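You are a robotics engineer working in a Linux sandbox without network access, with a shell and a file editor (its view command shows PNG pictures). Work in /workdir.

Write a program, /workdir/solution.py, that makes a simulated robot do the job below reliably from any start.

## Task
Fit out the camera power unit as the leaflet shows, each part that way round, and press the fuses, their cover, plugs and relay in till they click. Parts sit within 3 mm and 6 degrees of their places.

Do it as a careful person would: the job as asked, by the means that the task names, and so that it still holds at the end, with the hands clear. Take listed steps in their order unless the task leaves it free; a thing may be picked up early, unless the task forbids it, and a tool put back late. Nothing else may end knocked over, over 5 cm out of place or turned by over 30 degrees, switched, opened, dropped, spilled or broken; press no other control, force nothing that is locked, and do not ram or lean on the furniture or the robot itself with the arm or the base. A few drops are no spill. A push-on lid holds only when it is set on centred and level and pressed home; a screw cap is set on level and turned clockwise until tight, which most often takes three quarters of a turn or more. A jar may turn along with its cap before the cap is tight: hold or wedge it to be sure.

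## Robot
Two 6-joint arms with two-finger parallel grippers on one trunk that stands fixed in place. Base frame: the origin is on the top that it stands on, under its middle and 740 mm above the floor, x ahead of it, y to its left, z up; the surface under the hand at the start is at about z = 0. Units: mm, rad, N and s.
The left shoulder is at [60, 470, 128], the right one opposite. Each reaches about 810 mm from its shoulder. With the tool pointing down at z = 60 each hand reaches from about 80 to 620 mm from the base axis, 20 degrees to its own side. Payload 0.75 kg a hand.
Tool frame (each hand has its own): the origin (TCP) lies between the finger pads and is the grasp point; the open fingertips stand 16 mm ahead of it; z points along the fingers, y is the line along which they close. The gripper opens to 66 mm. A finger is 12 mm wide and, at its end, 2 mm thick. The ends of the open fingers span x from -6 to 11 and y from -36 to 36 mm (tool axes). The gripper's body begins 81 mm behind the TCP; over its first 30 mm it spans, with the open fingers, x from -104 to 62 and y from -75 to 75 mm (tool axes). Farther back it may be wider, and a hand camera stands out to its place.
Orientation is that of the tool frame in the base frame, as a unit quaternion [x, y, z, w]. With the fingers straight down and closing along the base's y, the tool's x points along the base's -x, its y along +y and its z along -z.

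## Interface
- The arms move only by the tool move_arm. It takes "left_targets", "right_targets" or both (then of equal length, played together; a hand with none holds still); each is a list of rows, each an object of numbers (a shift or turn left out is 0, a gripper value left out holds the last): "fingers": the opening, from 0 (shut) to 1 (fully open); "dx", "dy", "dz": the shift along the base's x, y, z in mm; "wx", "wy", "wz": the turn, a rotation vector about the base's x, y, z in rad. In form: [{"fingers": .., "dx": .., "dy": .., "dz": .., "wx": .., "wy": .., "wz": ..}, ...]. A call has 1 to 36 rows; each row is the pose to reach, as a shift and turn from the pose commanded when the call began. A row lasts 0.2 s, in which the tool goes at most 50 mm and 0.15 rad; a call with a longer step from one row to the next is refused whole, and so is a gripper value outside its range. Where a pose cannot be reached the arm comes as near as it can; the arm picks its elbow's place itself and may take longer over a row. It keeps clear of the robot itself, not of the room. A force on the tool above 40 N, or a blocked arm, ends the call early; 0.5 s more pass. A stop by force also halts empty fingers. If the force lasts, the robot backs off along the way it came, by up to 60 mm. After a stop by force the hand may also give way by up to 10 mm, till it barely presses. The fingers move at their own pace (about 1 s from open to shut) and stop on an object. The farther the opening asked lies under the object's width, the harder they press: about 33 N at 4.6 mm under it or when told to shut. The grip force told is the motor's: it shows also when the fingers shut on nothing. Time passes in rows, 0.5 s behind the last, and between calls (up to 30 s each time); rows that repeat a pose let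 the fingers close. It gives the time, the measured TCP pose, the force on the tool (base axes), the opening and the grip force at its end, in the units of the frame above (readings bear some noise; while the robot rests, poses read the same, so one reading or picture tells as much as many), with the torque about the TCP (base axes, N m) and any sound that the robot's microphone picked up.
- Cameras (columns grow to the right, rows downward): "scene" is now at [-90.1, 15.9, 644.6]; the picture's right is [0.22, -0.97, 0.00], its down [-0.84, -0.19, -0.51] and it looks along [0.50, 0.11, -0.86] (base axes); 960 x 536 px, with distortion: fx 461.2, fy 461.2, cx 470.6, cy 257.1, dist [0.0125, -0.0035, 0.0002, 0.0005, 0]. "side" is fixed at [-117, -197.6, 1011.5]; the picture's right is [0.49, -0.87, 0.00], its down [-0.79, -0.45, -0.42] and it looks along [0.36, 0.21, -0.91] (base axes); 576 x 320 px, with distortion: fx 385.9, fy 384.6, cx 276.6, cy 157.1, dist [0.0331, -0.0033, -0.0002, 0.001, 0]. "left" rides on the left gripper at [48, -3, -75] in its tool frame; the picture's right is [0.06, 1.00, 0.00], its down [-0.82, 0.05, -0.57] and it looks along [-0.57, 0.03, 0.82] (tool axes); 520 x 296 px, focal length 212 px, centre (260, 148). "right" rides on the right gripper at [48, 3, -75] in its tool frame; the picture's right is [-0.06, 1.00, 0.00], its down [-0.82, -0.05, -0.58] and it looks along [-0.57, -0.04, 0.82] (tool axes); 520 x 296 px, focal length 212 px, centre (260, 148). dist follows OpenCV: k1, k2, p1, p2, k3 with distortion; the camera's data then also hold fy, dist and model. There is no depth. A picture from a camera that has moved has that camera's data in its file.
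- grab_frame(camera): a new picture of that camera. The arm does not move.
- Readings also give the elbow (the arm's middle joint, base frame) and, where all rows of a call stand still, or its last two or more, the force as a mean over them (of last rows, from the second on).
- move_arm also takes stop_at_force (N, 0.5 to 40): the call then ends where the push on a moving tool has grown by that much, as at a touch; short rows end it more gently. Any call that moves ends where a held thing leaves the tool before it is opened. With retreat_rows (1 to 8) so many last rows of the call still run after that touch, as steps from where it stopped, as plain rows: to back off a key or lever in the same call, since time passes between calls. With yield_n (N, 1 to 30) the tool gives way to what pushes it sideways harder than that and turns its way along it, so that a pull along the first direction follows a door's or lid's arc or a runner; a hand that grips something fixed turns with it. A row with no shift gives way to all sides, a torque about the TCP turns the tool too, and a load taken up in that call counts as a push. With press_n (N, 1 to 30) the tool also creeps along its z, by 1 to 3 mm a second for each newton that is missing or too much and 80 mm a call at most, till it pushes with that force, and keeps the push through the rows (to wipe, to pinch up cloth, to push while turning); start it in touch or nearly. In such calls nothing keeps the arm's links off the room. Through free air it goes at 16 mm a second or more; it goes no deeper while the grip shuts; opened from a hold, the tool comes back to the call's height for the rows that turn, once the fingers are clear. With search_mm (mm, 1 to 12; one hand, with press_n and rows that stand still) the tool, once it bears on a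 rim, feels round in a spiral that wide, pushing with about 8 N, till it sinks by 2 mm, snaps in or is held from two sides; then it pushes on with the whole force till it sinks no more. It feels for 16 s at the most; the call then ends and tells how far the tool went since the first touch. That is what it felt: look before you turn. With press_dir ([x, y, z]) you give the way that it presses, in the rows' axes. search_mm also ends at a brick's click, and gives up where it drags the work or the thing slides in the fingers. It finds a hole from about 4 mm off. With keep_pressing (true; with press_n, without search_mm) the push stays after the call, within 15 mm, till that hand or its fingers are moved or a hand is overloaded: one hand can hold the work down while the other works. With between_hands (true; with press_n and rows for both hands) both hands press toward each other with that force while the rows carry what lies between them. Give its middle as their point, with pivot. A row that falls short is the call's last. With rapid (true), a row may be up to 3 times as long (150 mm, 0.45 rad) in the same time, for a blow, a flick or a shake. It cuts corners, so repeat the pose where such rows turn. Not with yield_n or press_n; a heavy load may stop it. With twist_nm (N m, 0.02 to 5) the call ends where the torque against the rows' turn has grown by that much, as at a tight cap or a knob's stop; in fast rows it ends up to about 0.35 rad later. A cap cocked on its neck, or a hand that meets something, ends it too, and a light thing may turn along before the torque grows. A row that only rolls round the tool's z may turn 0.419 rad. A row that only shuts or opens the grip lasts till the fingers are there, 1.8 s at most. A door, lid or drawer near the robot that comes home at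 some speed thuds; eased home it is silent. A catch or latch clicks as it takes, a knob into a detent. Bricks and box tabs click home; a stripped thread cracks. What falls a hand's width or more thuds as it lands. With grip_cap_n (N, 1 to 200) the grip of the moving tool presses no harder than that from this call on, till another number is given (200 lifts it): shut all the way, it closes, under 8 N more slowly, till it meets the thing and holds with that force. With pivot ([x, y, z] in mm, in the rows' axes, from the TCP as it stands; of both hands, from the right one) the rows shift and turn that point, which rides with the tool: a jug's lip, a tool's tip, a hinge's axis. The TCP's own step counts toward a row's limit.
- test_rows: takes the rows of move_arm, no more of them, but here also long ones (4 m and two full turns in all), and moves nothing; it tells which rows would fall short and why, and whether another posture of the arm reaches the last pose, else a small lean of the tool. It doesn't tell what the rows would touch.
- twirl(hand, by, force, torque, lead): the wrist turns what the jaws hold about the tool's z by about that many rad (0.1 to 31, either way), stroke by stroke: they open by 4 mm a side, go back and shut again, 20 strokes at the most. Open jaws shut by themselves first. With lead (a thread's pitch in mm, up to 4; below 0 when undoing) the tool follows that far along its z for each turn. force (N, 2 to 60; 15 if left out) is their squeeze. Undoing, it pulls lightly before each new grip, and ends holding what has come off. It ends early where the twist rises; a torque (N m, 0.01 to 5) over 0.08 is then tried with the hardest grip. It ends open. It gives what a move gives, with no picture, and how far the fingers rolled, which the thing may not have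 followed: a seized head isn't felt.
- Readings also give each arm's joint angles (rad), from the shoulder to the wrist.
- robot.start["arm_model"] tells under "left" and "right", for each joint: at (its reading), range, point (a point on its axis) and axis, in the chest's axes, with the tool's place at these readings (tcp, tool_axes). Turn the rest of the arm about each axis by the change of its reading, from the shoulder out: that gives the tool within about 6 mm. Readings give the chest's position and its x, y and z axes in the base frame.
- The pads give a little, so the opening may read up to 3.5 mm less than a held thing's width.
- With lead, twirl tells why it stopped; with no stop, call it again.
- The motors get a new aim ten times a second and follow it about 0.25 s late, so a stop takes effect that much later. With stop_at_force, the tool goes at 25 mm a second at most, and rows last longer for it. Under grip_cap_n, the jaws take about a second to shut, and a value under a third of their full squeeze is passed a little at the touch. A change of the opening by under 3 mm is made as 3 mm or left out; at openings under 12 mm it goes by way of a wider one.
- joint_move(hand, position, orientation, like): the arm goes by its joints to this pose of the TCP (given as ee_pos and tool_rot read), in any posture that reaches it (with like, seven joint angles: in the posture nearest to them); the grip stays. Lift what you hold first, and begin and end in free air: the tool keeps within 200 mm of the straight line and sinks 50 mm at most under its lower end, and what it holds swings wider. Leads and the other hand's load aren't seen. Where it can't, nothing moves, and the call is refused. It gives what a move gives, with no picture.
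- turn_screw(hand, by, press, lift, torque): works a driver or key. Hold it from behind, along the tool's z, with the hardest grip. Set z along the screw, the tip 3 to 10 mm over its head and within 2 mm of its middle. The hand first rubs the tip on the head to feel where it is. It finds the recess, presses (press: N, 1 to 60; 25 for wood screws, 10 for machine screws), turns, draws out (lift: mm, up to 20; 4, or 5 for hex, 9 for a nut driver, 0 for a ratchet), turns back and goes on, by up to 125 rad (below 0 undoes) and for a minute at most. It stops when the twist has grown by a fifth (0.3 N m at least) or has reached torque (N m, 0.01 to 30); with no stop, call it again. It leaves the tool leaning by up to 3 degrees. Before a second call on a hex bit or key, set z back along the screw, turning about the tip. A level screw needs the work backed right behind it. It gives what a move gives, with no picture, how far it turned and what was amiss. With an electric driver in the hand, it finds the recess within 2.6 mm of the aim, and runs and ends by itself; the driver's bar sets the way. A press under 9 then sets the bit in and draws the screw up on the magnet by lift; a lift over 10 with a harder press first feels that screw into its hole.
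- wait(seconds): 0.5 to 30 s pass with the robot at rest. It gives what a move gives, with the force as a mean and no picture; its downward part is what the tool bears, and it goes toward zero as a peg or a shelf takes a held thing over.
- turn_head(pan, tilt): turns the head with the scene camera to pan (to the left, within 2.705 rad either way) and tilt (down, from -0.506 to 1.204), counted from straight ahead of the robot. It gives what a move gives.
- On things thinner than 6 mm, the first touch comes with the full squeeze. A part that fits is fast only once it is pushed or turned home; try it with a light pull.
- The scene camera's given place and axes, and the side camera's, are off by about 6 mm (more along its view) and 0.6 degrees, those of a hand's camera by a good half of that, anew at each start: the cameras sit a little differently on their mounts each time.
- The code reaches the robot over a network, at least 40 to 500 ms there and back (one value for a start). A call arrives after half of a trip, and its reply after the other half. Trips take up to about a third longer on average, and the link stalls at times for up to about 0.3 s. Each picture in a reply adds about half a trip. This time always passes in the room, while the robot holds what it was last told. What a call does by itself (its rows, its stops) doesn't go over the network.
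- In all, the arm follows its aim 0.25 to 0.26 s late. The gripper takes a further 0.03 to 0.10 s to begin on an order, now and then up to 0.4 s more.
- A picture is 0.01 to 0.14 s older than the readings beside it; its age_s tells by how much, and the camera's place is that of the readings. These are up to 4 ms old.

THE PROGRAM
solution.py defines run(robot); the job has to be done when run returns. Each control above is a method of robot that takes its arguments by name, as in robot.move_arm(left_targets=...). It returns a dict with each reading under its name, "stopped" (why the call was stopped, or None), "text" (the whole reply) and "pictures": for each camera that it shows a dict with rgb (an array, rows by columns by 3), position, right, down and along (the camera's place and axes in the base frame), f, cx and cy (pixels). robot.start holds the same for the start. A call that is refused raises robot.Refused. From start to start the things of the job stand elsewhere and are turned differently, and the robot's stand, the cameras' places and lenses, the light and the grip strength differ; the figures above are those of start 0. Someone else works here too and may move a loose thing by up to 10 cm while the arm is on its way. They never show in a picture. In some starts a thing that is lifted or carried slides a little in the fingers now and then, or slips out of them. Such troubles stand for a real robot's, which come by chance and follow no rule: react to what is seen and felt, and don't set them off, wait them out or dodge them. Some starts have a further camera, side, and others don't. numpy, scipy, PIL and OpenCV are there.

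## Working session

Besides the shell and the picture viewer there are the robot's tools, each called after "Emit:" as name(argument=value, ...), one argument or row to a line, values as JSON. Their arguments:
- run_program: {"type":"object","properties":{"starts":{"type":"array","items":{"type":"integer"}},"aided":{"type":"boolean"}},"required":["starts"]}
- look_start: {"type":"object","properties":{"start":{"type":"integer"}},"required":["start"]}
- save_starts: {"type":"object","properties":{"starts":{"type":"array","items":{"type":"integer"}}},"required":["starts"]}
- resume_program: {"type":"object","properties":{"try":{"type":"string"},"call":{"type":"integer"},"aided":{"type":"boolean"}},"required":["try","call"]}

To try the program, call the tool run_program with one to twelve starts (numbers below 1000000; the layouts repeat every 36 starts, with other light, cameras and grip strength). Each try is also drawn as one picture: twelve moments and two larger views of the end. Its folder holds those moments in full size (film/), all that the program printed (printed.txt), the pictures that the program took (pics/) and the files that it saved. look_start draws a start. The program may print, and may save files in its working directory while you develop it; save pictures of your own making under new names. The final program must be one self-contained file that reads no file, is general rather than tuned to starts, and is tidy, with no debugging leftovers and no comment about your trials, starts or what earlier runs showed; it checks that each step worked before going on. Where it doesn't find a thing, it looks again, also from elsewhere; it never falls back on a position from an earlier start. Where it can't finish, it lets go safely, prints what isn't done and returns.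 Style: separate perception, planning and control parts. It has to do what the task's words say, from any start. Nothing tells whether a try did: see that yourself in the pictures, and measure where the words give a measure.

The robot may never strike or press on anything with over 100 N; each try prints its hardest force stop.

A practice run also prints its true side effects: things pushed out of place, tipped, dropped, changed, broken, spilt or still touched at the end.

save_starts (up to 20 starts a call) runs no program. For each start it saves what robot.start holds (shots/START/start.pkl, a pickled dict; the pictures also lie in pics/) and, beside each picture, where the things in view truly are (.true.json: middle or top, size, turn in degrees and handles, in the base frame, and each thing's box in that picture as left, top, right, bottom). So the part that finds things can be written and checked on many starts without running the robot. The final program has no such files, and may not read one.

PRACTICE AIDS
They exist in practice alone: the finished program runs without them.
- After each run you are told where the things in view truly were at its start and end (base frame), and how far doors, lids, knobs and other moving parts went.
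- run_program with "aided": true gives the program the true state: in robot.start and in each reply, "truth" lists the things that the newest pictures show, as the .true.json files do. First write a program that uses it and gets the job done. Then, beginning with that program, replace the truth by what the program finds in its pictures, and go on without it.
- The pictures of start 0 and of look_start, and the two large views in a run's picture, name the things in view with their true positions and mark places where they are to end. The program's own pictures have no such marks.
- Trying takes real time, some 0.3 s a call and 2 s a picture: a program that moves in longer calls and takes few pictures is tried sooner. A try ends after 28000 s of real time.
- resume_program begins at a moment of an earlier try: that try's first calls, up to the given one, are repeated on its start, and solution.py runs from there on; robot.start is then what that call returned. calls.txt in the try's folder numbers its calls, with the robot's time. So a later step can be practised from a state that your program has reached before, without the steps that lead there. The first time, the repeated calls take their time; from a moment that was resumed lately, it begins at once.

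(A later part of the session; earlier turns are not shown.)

```bash
cd /workdir; cat src/70_job.py
```

```text
# ======================================================================================
# The job
# ======================================================================================

ATTEMPTS = 8


class Job:
    """Takes the leaflet's steps in their order, and checks each before the next."""

    def __init__(self, robot):
        self.scene = Scene()
        self.cell = Cell(robot, self.scene)
        self.left, self.hold = self.cell.arms["left"], None

    def run(self):
        for parts in (self.scene.parts[:self.scene.parts.index(self.scene.cover)], self.scene.parts):
            for _ in range(3):
                if not all(part.done or self.attempt(self.fit, part) for part in parts):
                    return
                for part in self.scene.within_reach():
                    self.attempt(self.check, part)
                if all(part.done for part in parts):
                    break
            else:
                return

    def attempt(self, step, *arguments):
        for earlier in range(ATTEMPTS):
            try:
                if earlier:
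                    self.get_clear()
                    self.cell.survey()
                step(*arguments)
                return True
            except (Trouble, self.cell.robot.Refused) as trouble:
                trace("TROUBLE", trouble)  #dev
        return False

    def finish(self):
        self.get_clear()
        for side in self.cell.arms:
            self.attempt(self.cell.park, side)
        missing = [part.kind.name for part in self.scene.parts if not part.done]
        print("Not done: " + ", ".join(missing) if missing else "All parts are fitted.")

    def get_clear(self):
        """After trouble: lays down what is held, and takes the hands out of touch."""
        for _ in range(2):
            with suppress(Trouble, self.cell.robot.Refused):
                self.lay_aside()
        if self.hold is not None:
            part = self.hold.part
            part.pose, part.tumbled = self.hold.pose, True
            part.last_seen = part.centre
            part.seated = np.linalg.norm((part.centre - apply(self.scene.chassis.pose @ part.seat, part.shape.centre))[:2]) < 8
            trace("  lost", part.centre, part.seated)  #dev
            self.let_go()
        for arm in self.cell.arms.values():
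            if arm.pose[2, 3] < 70:
                arm.rise(70 - arm.pose[2, 3])

    def lay_aside(self):
        hold = self.hold
        if hold is not None and not self.hear(hold.part) and hold.arm.set_gap(0) and hold.arm.gap > 2:
            hold.part.tumbled |= hold.part.kind.thin or hold.loose
            hold.arm.rise(max(5.0, 45 - hold.pose[2, 3]))
            self.put(spare_place(self.cell.planners[hold.arm.side], hold.part, hold.origin, hold.tool, hold.grip.width))

    def fit(self, part):
        checkpoint("fit " + part.kind.name, self)  #dev
        if not part.seated:
            self.find(part)
            for _ in range(5):
                move = self.choose(part)
                if move is None:
                    break
                self.pick(part, move)
                if move.place is None:
                    self.insert()
                    break
                self.put(move.place)
            else:
                raise Trouble("it can't be brought into a hold that fits")
        self.secure(part)

    def check(self, part):
        checkpoint("check " + part.kind.name, self)  #dev
        if part.seated:
            self.secure(part)

    # Finding

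    def find(self, part):
        """Gets a rough pose of the part: from the head, else by going over the table with the hands."""
        self.cell.survey()
        if self.scene.chassis.pose is None:
            raise Trouble("the chassis is not in sight")
        self.cell.calibrate("left")
        for place in self.hiding_places(part) if part.pose is None else ():
            side = "left" if place[1] > -80 else "right"
            self.cell.calibrate(side)
            try:
                picture = self.cell.view(side, place, 230)
            except Trouble:
                continue
            keep("search " + part.kind.name, picture)  #dev
            self.scene.seek(part, picture)
            if part.pose is not None:
                return self.scene.note_clutter()
        if part.pose is None:
            self.scene.missed.clear()
            part.tumbled = True
            raise Trouble("it is nowhere to be seen")

    def hiding_places(self, part):
        places = [] if part.last_seen is None else [part.last_seen]
        places += [thing.centre for thing in self.scene.clutter if thing.shape.size.max() < 160]
        places += [thing.centre for thing in self.scene.stand()] + [self.scene.chassis.centre]
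        rows = [(x, y, 0) for row, y in enumerate(range(540, -400, -170)) for x in (110, 280, 450)[::(-1) ** row]]
        return [np.r_[place[:2], 10.0] for place in places + rows]

    def choose(self, part):
        """Measures the part with the hand that is to take it, and plans that move; None if it turns out to be in its seat."""
        side = "left" if part.centre[1] > -40 or any(self.handling(part).picks("left")) else "right"
        self.locate(side, part)
        for seat in seats_of(part, np.eye(4)):
            off = step_between(self.scene.chassis.pose @ seat, part.pose)
            if np.linalg.norm(off[:2]) < 2.5 and off[2] < part.kind.rim - 2 and np.linalg.norm(off[3:]) < 10 * DEG:
                part.seat, part.seated = seat, True
                return None
        move = self.handling(part).next_move(["left", "right"])
        if move is not None and move.side != side:
            self.locate(move.side, part)
            move = self.handling(part).next_move([move.side])
        if move is None:
            raise Trouble("there is no way to take it")
        return move

    def handling(self, part):
        return Handling(self.cell.planners, part, self.scene.chassis.pose)

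    def locate(self, side, part):
        """Measures a part's pose from two sides, and from a third where it has tumbled or doesn't show clearly."""
        self.cell.calibrate(side)
        kind, pictures, pose, clear = part.kind, [], None, False
        while len(pictures) < 3 and not clear:
            pictures.append(self.cell.view(side, part.centre, 145 if kind.small else 205, pictures, [part]))
            if len(pictures) > 1 and not part.tumbled:
                pose, clear = recognise(pictures, part)
        if pose is None:
            pose = recognise_fallen(pictures, part, self.scene.backdrop())
            part.tumbled |= pose is not None
        for picture in pictures: keep("look " + kind.name, picture, [(kind.name, part.pose if pose is None else pose)])  #dev
        if pose is None:
            self.scene.missed.append((kind, part.centre))
            part.tumbled |= sum(other is kind for other, _ in self.scene.missed) > 1
            raise Trouble("it is not where it seemed to be")
        if kind.hollow and pose[:3, 2] @ part.laid[:3, 2] < 0:
            pose = pose @ half_turn(part.shape, 0)
        part.pose, part.last_seen = pose, apply(pose, part.shape.centre)
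        if part.tumbled and part.doubt:
            self.scene.note_clutter()
        part.doubt = 0.0
        self.scene.sight_neighbours(pictures, part)

    # Taking and laying down

    def pick(self, part, move):
        arm, grip, shape = self.cell.arms[move.side], move.grip, part.kind.fine
        trace("pick", part.kind.name, move.side, "cost", move.cost, "gap", move.gap, "depth", grip.depth, "width", grip.width, (part.pose @ grip.pose)[:3, 2], "staged" if move.place is not None else "")  #dev
        away = part.pose[:3, :3] @ upward(part.pose)
        self.cell.travel(move.side, shift(*(grip.depth + 14) * away) @ part.pose @ grip.pose, move.gap)
        picture = arm.look()
        fit = fit_closely(picture, shape, part.pose, [1.5, 1.5, 0.3], 0.015, picture.pose[:3, :3])
        trace("  above", fit.share, step_between(part.pose, fit.pose) * D, "ev", evidence(picture, shape, fit.pose))  #dev
        keep("above " + part.kind.name, picture, [(part.kind.name, fit.pose)])  #dev
        if evidence(picture, shape, fit.pose) < (0.18 if part.tumbled else 0.3):
            raise Trouble("it is no longer there")
        part.pose, goal = fit.pose, fit.pose @ grip.pose
        part.failed_picks.append(goal)
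        for height in (grip.depth + 3, 2.5, -0.7, -1.2, -2.0):
            if not arm.move(shift(*height * away) @ goal, 6, free=height > 0):
                raise Trouble("the hand met something on its way down")
            short = step_between(goal, arm.pose)[:3] @ away
            if height < 0 and short < 0.2 * grip.depth:
                break
        off = step_between(np.eye(4), inverse(goal) @ arm.pose)
        trace("  down", height, step_between(goal, arm.pose) * D, arm.force)  #dev
        if short > 0.7 * grip.depth:
            raise Trouble("the fingers do not get down beside it")
        grasp = grip.pose @ shift(off[0], 0, off[2]) @ turn(1, off[4])
        self.hold = hold = Hold(arm, part, grip, part.pose, grasp, grasp)
        arm.set_gap(0)
        trace("  shut", arm.gap, step_between(goal, arm.pose) * D)  #dev
        if not hold.firm():
            self.let_go()
            raise Trouble("the fingers did not shut on it as they should")
        part.failed_picks.pop()
        arm.move(shift(z=22) @ goal, 6)
        self.hear(part)
        part.seated = part.clicked = False
        self.regard(1.0)
        hold.grasp = hold.tool

    def regard(self, doubt):
        """Looks at the held part and notes how it sits in the fingers; gives the picture."""
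        hold = self.hold
        if not hold.firm():
            raise Trouble("it has slipped out")
        picture = hold.arm.look(hold.grip.width + 2.5)
        downs = np.unique([[0, 0, -1], (-hold.pose[:3, :3] @ hold.origin[2, :3]).round(1)], axis=0)
        slides = [down * length for down in downs for length in np.arange(3, hold.grip.depth + 5, 2.5)]
        score, hold.part.pose = fit_held(picture, hold.arm.pose, hold.part.kind.fine, hold.grasp, doubt, slides)
        hold.tool = inverse(hold.part.pose) @ hold.arm.pose
        slid = np.linalg.norm(apply(inverse(hold.tool) - inverse(hold.grasp), hold.part.shape.centre)) > 3.5
        hold.loose |= score < (0.25 if not slid else 1.0 if hold.part.kind.small else 0.45)
        trace("  held", hold.arm.gap, "SLID" if slid else "LOOSE" if hold.loose else "", step_between(inverse(hold.grasp), inverse(hold.tool)) * D, "ev", score)  #dev
        keep("held " + hold.part.kind.name, picture, [(hold.part.kind.name, hold.part.pose)], tool=hold.arm.pose, gap=hold.arm.gap, grasp=hold.grasp, doubt=doubt, chassis=self.scene.chassis.pose)  #dev
        if slid:
            hold.grasp = hold.tool
        return picture

    def put(self, place):
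        hold = self.hold
        self.cell.travel(hold.arm.side, shift(z=14) @ place @ hold.tool, None, hold)
        self.regard(0.7)
        for height in (3, -0.7):
            hold.arm.move(shift(z=height) @ place @ hold.tool, 5, free=height > 0)
        hold.part.pose = hold.part.laid = place
        hold.part.last_seen = hold.part.centre
        self.let_go()

    def let_go(self):
        hold, self.hold = self.hold, None
        top = apply(hold.pose, hold.part.shape.corners)[:, 2].max()
        hold.arm.set_gap(min(FULL_GAP, max(hold.arm.gap, hold.grip.width) + 9))
        hold.arm.rise(max(0.0, top - apply(hold.arm.pose, TIP_CORNERS)[:, 2].min()) + 18, 6)

    # Fitting

    def insert(self):
        """Sets the held part into its seat, and lets it go once it is caught there."""
        hold, arm, chassis = self.hold, self.left, self.scene.chassis
        part, kind = hold.part, hold.part.kind
        way = best_seat(self.cell.planners["left"], part, chassis.pose, hold.tool, hold.grip.width)[0]
        if way is None:
            raise Trouble("held like this, it does not go into its seat")
        part.seat = seats_of(part, np.eye(4))[way]

        def goal(height):
            return shift(z=height) @ chassis.pose @ part.seat @ hold.tool

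        def aim_anew():
            if not self.scene.sight_chassis(self.regard(0.5)):
                raise Trouble("the chassis is not where it was")
            trace("  off seat", off() * D, arm.force, truth_note(self, part))  #dev

        def off():
            return step_between(goal(0), arm.pose)

        def caught():
            return off()[2] < kind.rim if self.hear(part) else -6 < off()[2] < kind.catch and np.linalg.norm(off()[:2]) < 3

        def hover(height):
            if not arm.move(goal(kind.rim + height), 4) or off()[2] > kind.rim + height + 6:
                blocked()

        def blocked():
            if kind.hollow and part.tumbled:
                hold.take_as_upside_down()
            raise Trouble("something is in its way")

        def lower():
            for height in (3, 2, 1, 0.5):
                hover(height)
                if np.linalg.norm(off()[:2]) < 0.6 or off()[2] > kind.rim + height + 3:
                    break
            trace("  lined up", height, off() * D)  #dev
            for height in np.arange(kind.rim - 2, kind.entry - (0.5 if kind.thin else 3), -2.5):
                if not arm.move(goal(height), 3, free=False) or off()[2] > height + 3.5:
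                    break
            trace("  lowered", height, off() * D, arm.force)  #dev
            if kind.hollow and off()[2] > kind.rim + 6:
                blocked()
            if not kind.thin and not caught() and off()[2] < kind.rim + 4:
                arm.feel_in(10 if kind.clicks else 6)
            if kind.clicks and not self.hear(part) and off()[2] < kind.rim - 1.5:
                self.bear_down(part, goal(0), 16, -1 if kind.thin else -3, 1.6 if kind.thin else 4.0)

        self.cell.travel("left", goal(kind.rim + 14), None, hold)
        checkpoint("insert " + kind.name, self)  #dev
        for step in (lambda: hover(6), lower, lambda: arm.rise(kind.rim + 12 - off()[2], 4)) * 4:
            aim_anew()
            if caught():
                arm.push(arm.pose, 3)
                part.seated = True
                return self.let_go()
            if hold.loose:
                raise Trouble("it has moved in the fingers")
            step()
        raise Trouble("it does not find its way into its seat")

    def hear(self, part):
        """Whether the part at hand has clicked in. After a pop no part is trusted to be fast."""
        while self.left.sounds:
            sound = self.left.sounds.pop(0)
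            for other in self.scene.within_reach() if sound == "pop" else ():
                other.clicked = False
            part.clicked |= sound == "snap"
        return part.clicked

    def bear_down(self, part, goal, most, lowest, aside):
        """Pushes harder and harder, up to this force, till the part clicks or the tool gets this far under or off its goal."""
        arm, clicked, lean = self.left, self.hear(part), np.zeros(2)
        off = step_between(goal, arm.pose)
        for force in range(6, most + 1, 5):
            going = arm.push(shift(*lean, max(0.0, off[2])) @ goal, force)
            off = step_between(goal, arm.pose)
            trace("  push", force, off * D, arm.force, lean)  #dev
            astray = off[2] < lowest or (force > 6 and np.linalg.norm(off[:2]) > aside)
            if astray or not going or np.linalg.norm(arm.force) > 32 or self.hear(part) > clicked:
                break
            lean = np.clip(lean - 0.5 * off[:2], -3, 3)

    def inspect(self, part):
        """Measures a part in the chassis; gives its step from its seat, or None if it doesn't show there."""
        picture = self.left.look()
        if not self.scene.sight_chassis(picture):
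            raise Trouble("the chassis is not where it was")
        seat, shape = self.scene.chassis.pose @ part.seat, part.kind.fine
        picture = picture.without([other for other in self.scene.within_reach() if hides(other, part, picture)])
        poses = [fit_closely(picture, shape, shift(z=height) @ seat, [1, 1, 3], 0.03).pose for height in (0, 3, 6, 9)]
        scores = [evidence(picture, shape, pose) for pose in poses]
        part.pose = poses[int(np.argmax(scores))]
        if part.kind.thin and not self.hear(part):
            part.pose = fit_rocked(picture, shape, seat, part.pose)
        trace("  inspect", part.kind.name, step_between(seat, part.pose) * D, "ev", (100 * np.array(scores)).astype(int), truth_note(self, part))  #dev
        keep("inspect " + part.kind.name, picture, [(part.kind.name, part.pose), ("chassis", self.scene.chassis.pose)])  #dev
        trusted = self.hear(part) or not part.kind.small or clearness(picture, shape, part.pose) > 0.7
        return step_between(seat, part.pose) if trusted and evidence(picture, shape, part.pose) > 0.35 else None

    def secure(self, part):
        """Checks a part that was let go in its seat, and presses it till it is fast; takes it out again if it won't be.

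        Its height is taken from a picture and, after a press, from where the fingertips met it.
        """
        seat, kind, felt = self.scene.chassis.pose @ part.seat, part.kind, np.inf
        tool, gap = pressing_tool(self.cell.planners["left"], part, seat, self.left.q)
        self.cell.travel("left", shift(z=26 if kind.clicks else 45) @ seat @ tool, FULL_GAP)
        for presses in range(4):
            off, clicked = self.inspect(part), self.hear(part)
            if (off is None) + (felt < -3.5) + (not clicked) > 1:
                part.seated, part.clicked, part.done, part.last_seen = False, False, False, part.centre
                raise Trouble("it is not in its seat")
            low, tilt = off is not None and off[2] < 2.8, 0.0 if clicked else np.linalg.norm(off[3:5])
            if clicked:
                home = felt < 1.8 or (low and (presses or part.done))
            else:
                home = low if not kind.clicks else presses > 1 and felt < 1.0 and np.linalg.norm(off[:2]) < 2 and tilt < 5 * DEG
            if home:
                part.clicked, part.done = kind.clicks, True
                return
            if not kind.clicks or tilt > 11 * DEG or presses > 1 + clicked:
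                break
            felt = self.press(part, tool, gap, 0.0 if off is None else max(0.0, off[2]), 11 if clicked and presses < 2 else 26)
        part.done = False
        self.refit(part)

    def press(self, part, tool, gap, above, force):
        """Presses on a part's top with the fingertips; gives how far above its seat they found it."""
        arm, goal = self.left, self.scene.chassis.pose @ part.seat @ tool
        arm.move(shift(z=above + 12) @ goal, 6)
        arm.set_gap(gap)
        for height in (above + 6, above + 2, above):
            arm.move(shift(z=height) @ goal, 4, free=height > above)
        self.bear_down(part, goal, force, -4, 4.0)
        felt = step_between(goal, arm.pose)[2]
        arm.rise(26 - felt, 6)
        arm.set_gap(FULL_GAP)
        return felt

    def refit(self, part):
        """Lifts a part that sits badly, and sets it in once more."""
        move = self.handling(part).fitting_move()
        if move is not None:
            self.pick(part, move)
            self.insert()
        raise Trouble("it did not sit right")


def hides(other, part, picture):
    """Whether one part stands between the camera and another."""
    eye = picture.pose[:3, 3]
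    rays = (apply(part.pose, part.shape.corners) - eye) @ other.pose[:3, :3]
    return other is not part and (other.shape.cast(apply(inverse(other.pose), eye), rays)[0] < 1).any()


def run(robot):
    robot = Counted(robot)  #dev
    job = Job(robot)
    job = resumed(job)  #dev
    try:
        job.run()
    finally:
        job.finish()
        judge(robot)  #dev
```

```bash
cd /workdir; cat src/10_geometry.py src/20_kinematics.py src/30_shapes.py
```

```text
"""Fits out the camera power unit: supply, battery, fuses, fuse cover, plugs and relay.

The file is made of five parts: geometry and models, perception, planning, control, and the job.
Lengths are in mm and angles in rad; a pose is a 4 x 4 matrix, in the base frame unless said otherwise.
"""
from contextlib import suppress
from dataclasses import dataclass, field
from itertools import product

import cv2
import numpy as np
from scipy.optimize import least_squares
from scipy.spatial.transform import Rotation

cv2.setNumThreads(1)
DEG = np.pi / 180


# ======================================================================================
# Geometry and models
# ======================================================================================

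def make_pose(position=(0, 0, 0), rotation=None):
    pose = np.eye(4)
    pose[:3, 3] = position
    if rotation is not None:
        pose[:3, :3] = rotation
    return pose


def shift(x=0.0, y=0.0, z=0.0):
    return make_pose((x, y, z))


def turn(axis, angle):
    """The turn about axis 0, 1 or 2, as a pose."""
    pose, (i, j) = np.eye(4), ((axis + 1) % 3, (axis + 2) % 3)
    pose[i, i] = pose[j, j] = np.cos(angle)
    pose[j, i] = np.sin(angle)
    pose[i, j] = -pose[j, i]
    return pose


def inverse(pose):
    return make_pose(-pose[:3, :3].T @ pose[:3, 3], pose[:3, :3].T)


def apply(pose, points):
    return np.asarray(points, float) @ pose[:3, :3].T + pose[:3, 3]


def moved(pose, step):
    """The pose after a shift and a turn about its own origin, both in base axes."""
    return make_pose(pose[:3, 3] + step[:3], cv2.Rodrigues(np.array(step[3:], float))[0] @ pose[:3, :3])


def step_between(start, end):
    """The step with which `moved` takes start to end."""
    return np.r_[end[:3, 3] - start[:3, 3], Rotation.from_matrix(end[:3, :3] @ start[:3, :3].T).as_rotvec()]


def heading(vector):
    return np.arctan2(vector[1], vector[0])


def unit(vector):
    return vector / np.maximum(np.linalg.norm(vector, axis=-1, keepdims=True), 1e-9)


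def skew(v):
    return np.array([[0, -v[2], v[1]], [v[2], 0, -v[0]], [-v[1], v[0], 0]])


def belief(shifts, turns, axes=np.eye(3)):
    """The information matrix of a pose that is known to these deviations along and about the axes."""
    frame = np.kron(np.eye(2), axes)
    return frame @ np.diag(1 / np.r_[np.ones(3) * shifts, np.ones(3) * turns] ** 2) @ frame.T


def held_at(information, lever):
    """The information about a pose, given that about a point which lies at this lever from its origin."""
    carry = np.eye(6)
    carry[:3, 3:] = -skew(lever)
    return carry.T @ information @ carry


def eased(rows):
    return (1 - np.cos(np.linspace(0, np.pi, rows + 1)[1:])) / 2


DOWN = turn(1, np.pi)


JOINT_LIMITS = np.array([[-3.05, 3.05], [-1.8, 1.22], [0.035, 3.1], [-3.05, 3.05], [-1.83, 2.19], [-3.05, 3.05]])
UPPER_ARM, FOREARM, HAND = np.array([59.55, 0.0, 300.0]), 300.0, 199.74
FLANGE = turn(1, np.pi / 2)
STIFFNESS = np.array([147.0, 240.0, 290.0, 72.0, 105.0, 9.0])
FULL_GAP, WIDEST, EASY_REACH = 66.0, 58.0, 560.0


class Kinematics:
    """One arm: where its motors say the tool is, and where the tool truly is once the errors are known.

    The errors are six joint offsets, the give of four joints under gravity, a step of the
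    tool on the wrist and a step of the arm's foot.
    """

    ERROR_SIZES = np.r_[0.03, 0.03, 0.03, 0.06, 0.05, 0.06, 0.001, 0.002, 0.008, 0.008,
                        0.6, 0.6, 0.8, 0.006, 0.006, 0.006, 1.0, 1.0, 1.0, 0.002, 0.002, 0.002]
    USUAL_ERRORS = np.r_[np.zeros(6), 0.0, -0.002, -0.007, -0.005, np.zeros(12)]

    def __init__(self, side):
        self.sign = -1 if side == "left" else 1
        self.foot = shift(60.0, -470.0 * self.sign, 127.9)
        along, right = unit(np.array([-0.575, -0.0342 * self.sign, 0.8175])), np.array([-0.06 * self.sign, 0.998, 0.0])
        right = unit(right - along * (right @ along))
        self.read_mount = make_pose((48.0, 2.8 * self.sign, -74.9 + 0.6 * (self.sign > 0)),
                                    np.c_[right, np.cross(along, right), along])
        self.mount = self.read_mount
        self.errors = self.USUAL_ERRORS

    def note_camera(self, tool, place):
        """Takes in how far the camera's given place stands out along its view."""
        out = apply(inverse(tool @ self.read_mount), place)[2]
        self.mount = self.read_mount = self.read_mount @ shift(z=out * (abs(out) > 1))

    def frames(self, q):
        """The poses of the six joints and of the tool."""
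        steps = (turn(2, self.sign * q[0]), turn(1, q[1]), shift(*UPPER_ARM) @ turn(1, q[2] - np.pi / 2),
                 shift(FOREARM) @ turn(0, self.sign * q[3]), turn(1, q[4]), turn(0, self.sign * q[5]),
                 shift(HAND) @ FLANGE)
        frames = [self.foot @ steps[0]]
        for step in steps[1:]:
            frames.append(frames[-1] @ step)
        return frames

    def read_pose(self, q):
        return self.frames(q)[-1]

    def jacobian(self, q):
        frames = np.array(self.frames(q))
        axes = frames[range(6), :3, (2, 1, 1, 0, 1, 0)] * np.array([self.sign, 1, 1, self.sign, 1, self.sign])[:, None]
        return np.c_[np.cross(axes, frames[6, :3, 3] - frames[:6, :3, 3]), axes].T

    def push_slopes(self, q, point):
        """How far a point of the tool moves with each joint; turned over, the joints' torques for a force there."""
        slopes = self.jacobian(q)
        return slopes[:3] + np.cross(slopes[3:].T, self.read_pose(q)[:3, :3] @ point).T

    def read_joints(self, pose):
        """The joint angles, elbow up and wrist bent down, at which this pose is read; None out of reach."""
        wrist = pose[:3, 3] - HAND * pose[:3, 2] - self.foot[:3, 3]
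        reach, upper, crook = np.linalg.norm(wrist), np.linalg.norm(UPPER_ARM), np.arctan2(UPPER_ARM[0], UPPER_ARM[2])
        if not 20 < reach < upper + FOREARM:
            return None
        shoulder = np.arccos(wrist[2] / reach) - crook
        shoulder -= np.arccos((upper ** 2 + reach ** 2 - FOREARM ** 2) / (2 * upper * reach))
        elbow = np.pi + crook - np.arccos((upper ** 2 + FOREARM ** 2 - reach ** 2) / (2 * upper * FOREARM))
        hand = (turn(2, heading(wrist)) @ turn(1, shoulder + elbow - np.pi / 2)).T @ pose @ FLANGE.T
        return np.array([self.sign * heading(wrist), shoulder, elbow, self.sign * np.arctan2(hand[1, 0], -hand[2, 0]),
                         np.arccos(np.clip(hand[0, 0], -1, 1)), self.sign * np.arctan2(hand[0, 1], hand[0, 2])])

    @staticmethod
    def weight_torques(q):
        """About what gravity puts on each joint, in N m."""
        slope = q[1] + q[2] - np.pi / 2
        to_elbow, to_wrist = 0.3 * np.sin(q[1]) + 0.06 * np.cos(q[1]), 0.3 * np.cos(slope)
        hand = 0.79 * (np.cos(slope) * np.cos(q[4]) - np.sin(slope) * np.cos(q[3]) * np.sin(q[4]))
        roll = -0.79 * np.cos(slope) * np.sin(q[3]) * np.sin(q[4])
        pitch = 0.79 * (np.cos(slope) * np.cos(q[3]) * np.cos(q[4]) - np.sin(slope) * np.sin(q[4]))
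        return np.array([0.0, 23.3 * to_elbow + 13.7 * to_wrist + hand, 13.7 * to_wrist + hand, roll, pitch, 0.0])

    def _joint_errors(self, q, errors):
        return errors[:6] + np.r_[0, errors[6:10], 0] * self.weight_torques(q)

    def true_pose(self, q, errors=None):
        errors = self.errors if errors is None else errors
        arm = inverse(self.foot) @ self.read_pose(q + self._joint_errors(q, errors))
        return moved(self.foot, errors[16:]) @ arm @ moved(np.eye(4), errors[10:16])

    def true_joints(self, pose):
        """The joint readings at which the tool truly has this pose; None out of reach."""
        arm = inverse(moved(self.foot, self.errors[16:])) @ pose @ inverse(moved(np.eye(4), self.errors[10:16]))
        q = self.read_joints(self.foot @ arm)
        if q is None:
            return None
        return q - self._joint_errors(q - self._joint_errors(q, self.errors), self.errors)

    def move_foot(self, change):
        self.errors = np.r_[self.errors[:16], step_between(self.foot, change @ moved(self.foot, self.errors[16:]))]

TABLE, WHITE, STEEL, BLACK = (185, 185, 185), (235, 235, 232), (190, 188, 178), (62, 62, 64)
GREEN, ORANGE, BLUE, RED = (70, 180, 85), (235, 120, 35), (50, 100, 205), (215, 45, 45)
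WOOD, BOARD_GREEN, PAPER, GREY = (215, 160, 105), (45, 125, 65), (320, 316, 300), (135, 137, 140)
FUSE_COLOURS = {"purple": (140, 70, 195), "pink": (235, 120, 165), "orange": (235, 140, 50), "red": RED}
OPPONENT = np.array([[0.2, 0.2, 0.2], [0.7, -0.7, 0.0], [0.4, 0.4, -0.8]])


def corners_of(bounds):
    return bounds[np.indices((2, 2, 2)).reshape(3, -1).T, range(3)]


class Shape:
    """A thing as coloured boxes, with points spread along their edges; its upright faces are darker by `shade`."""

    def __init__(self, boxes, spacing=3.0, shade=0.58):
        self.shade = shade
        self.low, self.high, colours = (np.array(column, float) for column in zip(*boxes))
        self.colours = colours @ OPPONENT.T
        self.bounds = np.array([self.low.min(0), self.high.max(0)])
        self.centre, self.size = self.bounds.mean(0), self.bounds[1] - self.bounds[0]
        self.corners = corners_of(self.bounds)
        points, tangents = [], []
        for low, high in zip(self.low, self.high):
            size = high - low
            for axis in np.flatnonzero(size > 0.8 * spacing):
                spare = min(1.0, size[axis] / 4)
                count = max(1, round((size[axis] - 2) / (spacing * (1 + size[axis] / 40))))
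                length, (i, j) = (size[axis] - 2 * spare) / count, ((axis + 1) % 3, (axis + 2) % 3)
                for u in {high[i], low[i] if size[i] > 0.3 else high[i]}:
                    for v in {high[j], low[j] if size[j] > 0.3 else high[j]}:
                        line = np.empty((count, 3))
                        line[:, i], line[:, j], line[:, axis] = u, v, low[axis] + spare + (np.arange(count) + 0.5) * length
                        points.append(line)
                        tangents.append(np.tile(np.eye(3)[axis] * length / 2, (count, 1)))
        self.points, self.tangents = np.vstack(points), np.vstack(tangents)

    def cast(self, origin, rays):
        """For each ray: how far it gets, the box that it meets and the axis of that face."""
        slopes = (1 / np.where(abs(rays) < 1e-9, 1e-9, rays)).astype("f4").T[:, :, None]
        first = slopes * (self.low - origin).astype("f4").T[:, None]
        second = slopes * (self.high - origin).astype("f4").T[:, None]
        entries = np.minimum(first, second)
        depth = entries.max(0)
        depth[(depth > np.maximum(first, second).min(0)) | (depth < 0)] = np.inf
        each, nearest = np.arange(len(rays)), depth.argmin(1)
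        return depth[each, nearest], nearest, entries[:, each, nearest].argmax(0)

    def distances(self, points):
        beyond = np.maximum(self.low - points[:, None], points[:, None] - self.high)
        return (np.linalg.norm(np.maximum(beyond, 0), axis=2) + np.minimum(beyond.max(2), 0)).min(1)


def lowest_point(shape, pose):
    return apply(pose, shape.corners)[:, 2].min()


def resting(shape, rotation):
    """The pose of a thing that rests on the table over the origin, turned like this."""
    pose = rotation @ shift(*-shape.centre)
    return shift(z=-lowest_point(shape, pose)) @ pose


def laid(shape, up):
    """The pose over the origin in which a thing rests with this axis up."""
    return resting(shape, make_pose(rotation=Rotation.align_vectors([[0, 0, 1]], [up])[0].as_matrix()))


def upward(pose):
    """The axis of a thing that points up most nearly."""
    axis = int(abs(pose[2, :3]).argmax())
    return tuple(np.eye(3)[axis] * np.sign(pose[2, axis]))


def half_turn(shape, axis):
    """The half turn about one of a part's own axes that leaves its first box in place."""
    body = shift(*(shape.low[0] + shape.high[0]) / 2)
    return body @ turn(axis, np.pi) @ inverse(body)


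def box(x, y, size_x, size_y, bottom, top, colour):
    return [((x - size_x / 2, y - size_y / 2, bottom), (x + size_x / 2, y + size_y / 2, top), colour)]


def pocket(x, y, size_x, size_y, wall, bottom, floor, top, colour):
    boxes = box(x, y, size_x, size_y, bottom, floor, np.multiply(colour, 0.85))
    for side in (-0.5, 0.5):
        boxes += box(x + side * (size_x + wall), y, wall, size_y + 2 * wall, bottom, top, colour)
        boxes += box(x, y + side * (size_y + wall), size_x, wall, bottom, top, colour)
    return boxes


CHANNELS = (91.0, 57.0, 23.0, -11.0)


def chassis_shape():
    board = 10.5
    boxes = pocket(0, 0, 194, 244, 3, 0, 5.6, 18, (222, 220, 210)) + box(-41, 0, 97.6, 229.6, 9, board, BOARD_GREEN)
    boxes += pocket(56.1, 60, 52.7, 99.6, 4.1, 5, 6.3, 16, BLACK) + pocket(56.1, -60, 43.6, 97.4, 4.1, 5, 6.3, 16, BLACK)
    boxes += pocket(-30, -76, 28.7, 28.7, 3.5, board, 13.0, 22.4, BLACK)
    boxes += box(-28, 40, 3, 126, board, 22.6, BLACK) + box(-4, 40, 3, 126, board, 22.6, BLACK)
    boxes += box(-16, 40, 21, 124, board, 12.6, (35, 35, 35))
    ends = [103.0] + [y + side for y in CHANNELS for side in (3.1, -3.1)] + [-23.0]
    for left, right in zip(ends[::2], ends[1::2]):
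        boxes += box(-16, (left + right) / 2, 21, left - right, board, 22.6, BLACK)
    for y, colour in zip(CHANNELS, FUSE_COLOURS.values()):
        boxes += box(-42, y, 12.9, 22.9, board, board + 0.1, colour)
        boxes += pocket(-66, y, 9.8, 15.1, 2.6, board, 12.6, 20.6, (95, 195, 105))
    return Shape(boxes, 3.6)


def stand_shape():
    boxes = box(0, 0, 110, 160, 0, 6, WOOD)
    return Shape(boxes + box(-32, 0, 28, 151, 6, 15, GREY) + box(32, 0, 18, 151, 6, 12.8, GREY))


def fuse_shape(colour):
    boxes = box(0, 0, 5, 19, 6.5, 19, colour) + box(0, 0, 5.1, 3.4, 11.9, 17.5, np.add(colour, WHITE) / 2)
    for side in (-1, 1):
        boxes += box(0, 4.6 * side, 0.8, 5, 0, 6.5, STEEL) + box(0, 7.1 * side, 1.8, 2.3, 19, 19.1, STEEL)
    return Shape(boxes, 2.0)


def plug_shape():
    boxes = box(0, 0, 12, 15.5, 8.3, 22.2, GREEN) + box(0, 0, 9, 13.7, 0, 8.3, GREEN)
    for y in (-3.9, 3.9):
        boxes += box(0, y, 4.6, 5, 22.2, 22.3, (30, 30, 30))
        boxes += box(-4, y, 2.5, 4.6, 22.2, 23, ORANGE) + box(4, y, 2.5, 4.6, 22.2, 23, ORANGE)
    return Shape(boxes, 2.0)


def relay_shape():
    boxes = box(0, 0, 28, 28, 0, 36, BLUE) + box(0, 0, 28.1, 28.1, 12.3, 13.1, (15, 20, 40))
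    return Shape(boxes + box(0, 0, 12.6, 12.6, 36, 36.1, WHITE), 2.5)


def supply_shape(fine):
    boxes = box(-7.3, 0, 84, 51.4, 0, 33.4, WHITE) + box(42, 0, 15, 51.4, 0, 15, WHITE) + box(42.5, 0, 12, 42, 15, 25.5, ORANGE)
    if not fine:
        return Shape(boxes + box(-7.3, 0, 75, 43, 33.4, 33.5, (175, 175, 172)), shade=0.35)
    for row, column in np.ndindex(8, 14):
        boxes += box(-43.3 + 5.32 * column + 2.7 * (row % 2), 19.9 - 5.68 * row, 3.1, 3.1, 33.4, 33.5, (50, 50, 50))
    return Shape(boxes, shade=0.35)


def battery_shape():
    boxes = box(0, 0, 97, 43, 0, 52, BLACK) + box(0, -21.5, 80, 0.2, 10, 42, WHITE) + box(0, 0, 97.1, 43.1, 43.8, 44.6, (15, 15, 15))
    for y, colour in ((-12, RED), (12, BLUE)):
        boxes += box(39.5, y, 12.5, 14, 52, 52.2, colour)
    return Shape(boxes)


def cover_shape():
    return Shape(box(0, 0, 133, 34, 0, 28, (104, 122, 138)), shade=0.08)


def leaflet_shape():
    """The sheet with its title and its nine pictures; it stands upright here and faces -x."""
    boxes = box(30, 0, 60, 420, 0, 298, PAPER)
    for y, width, bottom, top, grey in ((45, 286, 276, 294, 150), (126, 77, 198, 238, 90), (-18, 87, 185, 223, 190),
                                        (-115, 85, 185, 227, 160), (128, 80, 110, 155, 190), (-5, 80, 110, 155, 190),
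                                        (-138, 80, 110, 155, 190), (148, 95, 10, 73, 190), (-5, 100, 23, 80, 100),
                                        (-136, 82, 12, 81, 110)):
        boxes += box(0, y, 0.2, width, bottom, top, (grey, grey, grey))
    return Shape(boxes)


CHASSIS, STAND, LEAFLET = chassis_shape(), stand_shape(), leaflet_shape()
LEAFLET_LEAN = turn(1, 27 * DEG)


@dataclass(eq=False)
class Kind:
    """A kind of part. It stands on z = 0 of its own frame, and the first box of its shape is what is gripped.

    Counted from its seat, it first meets the chassis at the height `rim`, sinks to `entry` with no push, and
    may be let go under `catch`. It is spotted by the colour of its marker box, and measured by its fine shape.
    A hollow part is clear, so that pictures don't tell its open side.
    """
    name: str
    shape: Shape
    ways_round: int
    grip_depth: float
    rim: float
    entry: float
    catch: float
    clicks: bool = True
    marker: int = 0
    fine: Shape = None
    hollow: bool = False

    def __post_init__(self):
        self.fine = self.fine or self.shape
        self.small, self.thin = self.shape.size.max() < 50, self.shape.size.min() < 8
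        self.colour = np.linalg.solve(OPPONENT, self.shape.colours[self.marker])


@dataclass(eq=False)
class Thing:
    shape: Shape
    pose: np.ndarray = None
    doubt: float = 0.0

    @property
    def centre(self):
        return apply(self.pose, self.shape.centre)


@dataclass(eq=False)
class Part(Thing):
    kind: Kind = None
    seat: np.ndarray = None
    seated: bool = False
    clicked: bool = False
    done: bool = False
    tumbled: bool = False
    last_seen: np.ndarray = None
    table_before: np.ndarray = None
    laid: np.ndarray = field(default_factory=lambda: np.eye(4))
    failed_picks: list = field(default_factory=list)


def parts_in_order():
    """The leaflet's steps: each part with its seat in the chassis."""
    def part(kind, x, y, z, degrees):
        return Part(kind.shape, kind=kind, seat=shift(x, y, z) @ turn(2, degrees * DEG))

    supply = Kind("supply", supply_shape(False), 1, 18.0, 10.0, 0.0, 3.5, False, 2, supply_shape(True))
    plug = Kind("plug", plug_shape(), 2, 10.5, 7.5, 3.0, 4.6)
    fuses = [Kind(f"{name} fuse", fuse_shape(colour), 2, 7.0, 10.0, 3.0, 5.5) for name, colour in FUSE_COLOURS.items()]
    return [part(supply, 56.1, 60, 6, 90),
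            part(Kind("battery", battery_shape(), 1, 22.0, 10.0, 0.0, 3.5, False), 56.1, -60, 6, -90),
            *(part(fuse, -16, y, 12.6, 90) for fuse, y in zip(fuses, CHANNELS)),
            part(Kind("fuse cover", cover_shape(), 2, 14.0, 12.1, 3.0, 6.2, hollow=True), -16, 40, 10.5, 90),
            *(part(plug, -66, y, 12.6, 0) for y in CHANNELS),
            part(Kind("relay", relay_shape(), 4, 18.0, 9.4, 3.0, 5.2), -30, -76, 13.0, 0)]


def fixtures():
    """The robot's post and the feet of its arms."""
    post = Shape(box(0, 0, 94, 56, 0, 45, BLACK) + box(0, 0, 56, 94, 0, 45, BLACK) + box(0, 0, 78, 78, 0, 60, BLACK)
                 + box(0, 0, 56, 56, 60, 110, BLACK) + box(-18, 0, 76, 44, 110, 200, BLACK) + box(-55, 0, 90, 44, 200, 340, BLACK))
    foot = Shape(box(0, 0, 205, 100, 0, 22, BLACK) + box(0, 0, 100, 205, 0, 22, BLACK) + box(0, 0, 160, 160, 0, 22, BLACK)
                 + box(-30, 0, 180, 110, 22, 85, BLACK))
    return [Thing(post, np.eye(4), 3.0), Thing(foot, shift(60, 470), 3.0), Thing(foot, shift(60, -470), 3.0)]
```

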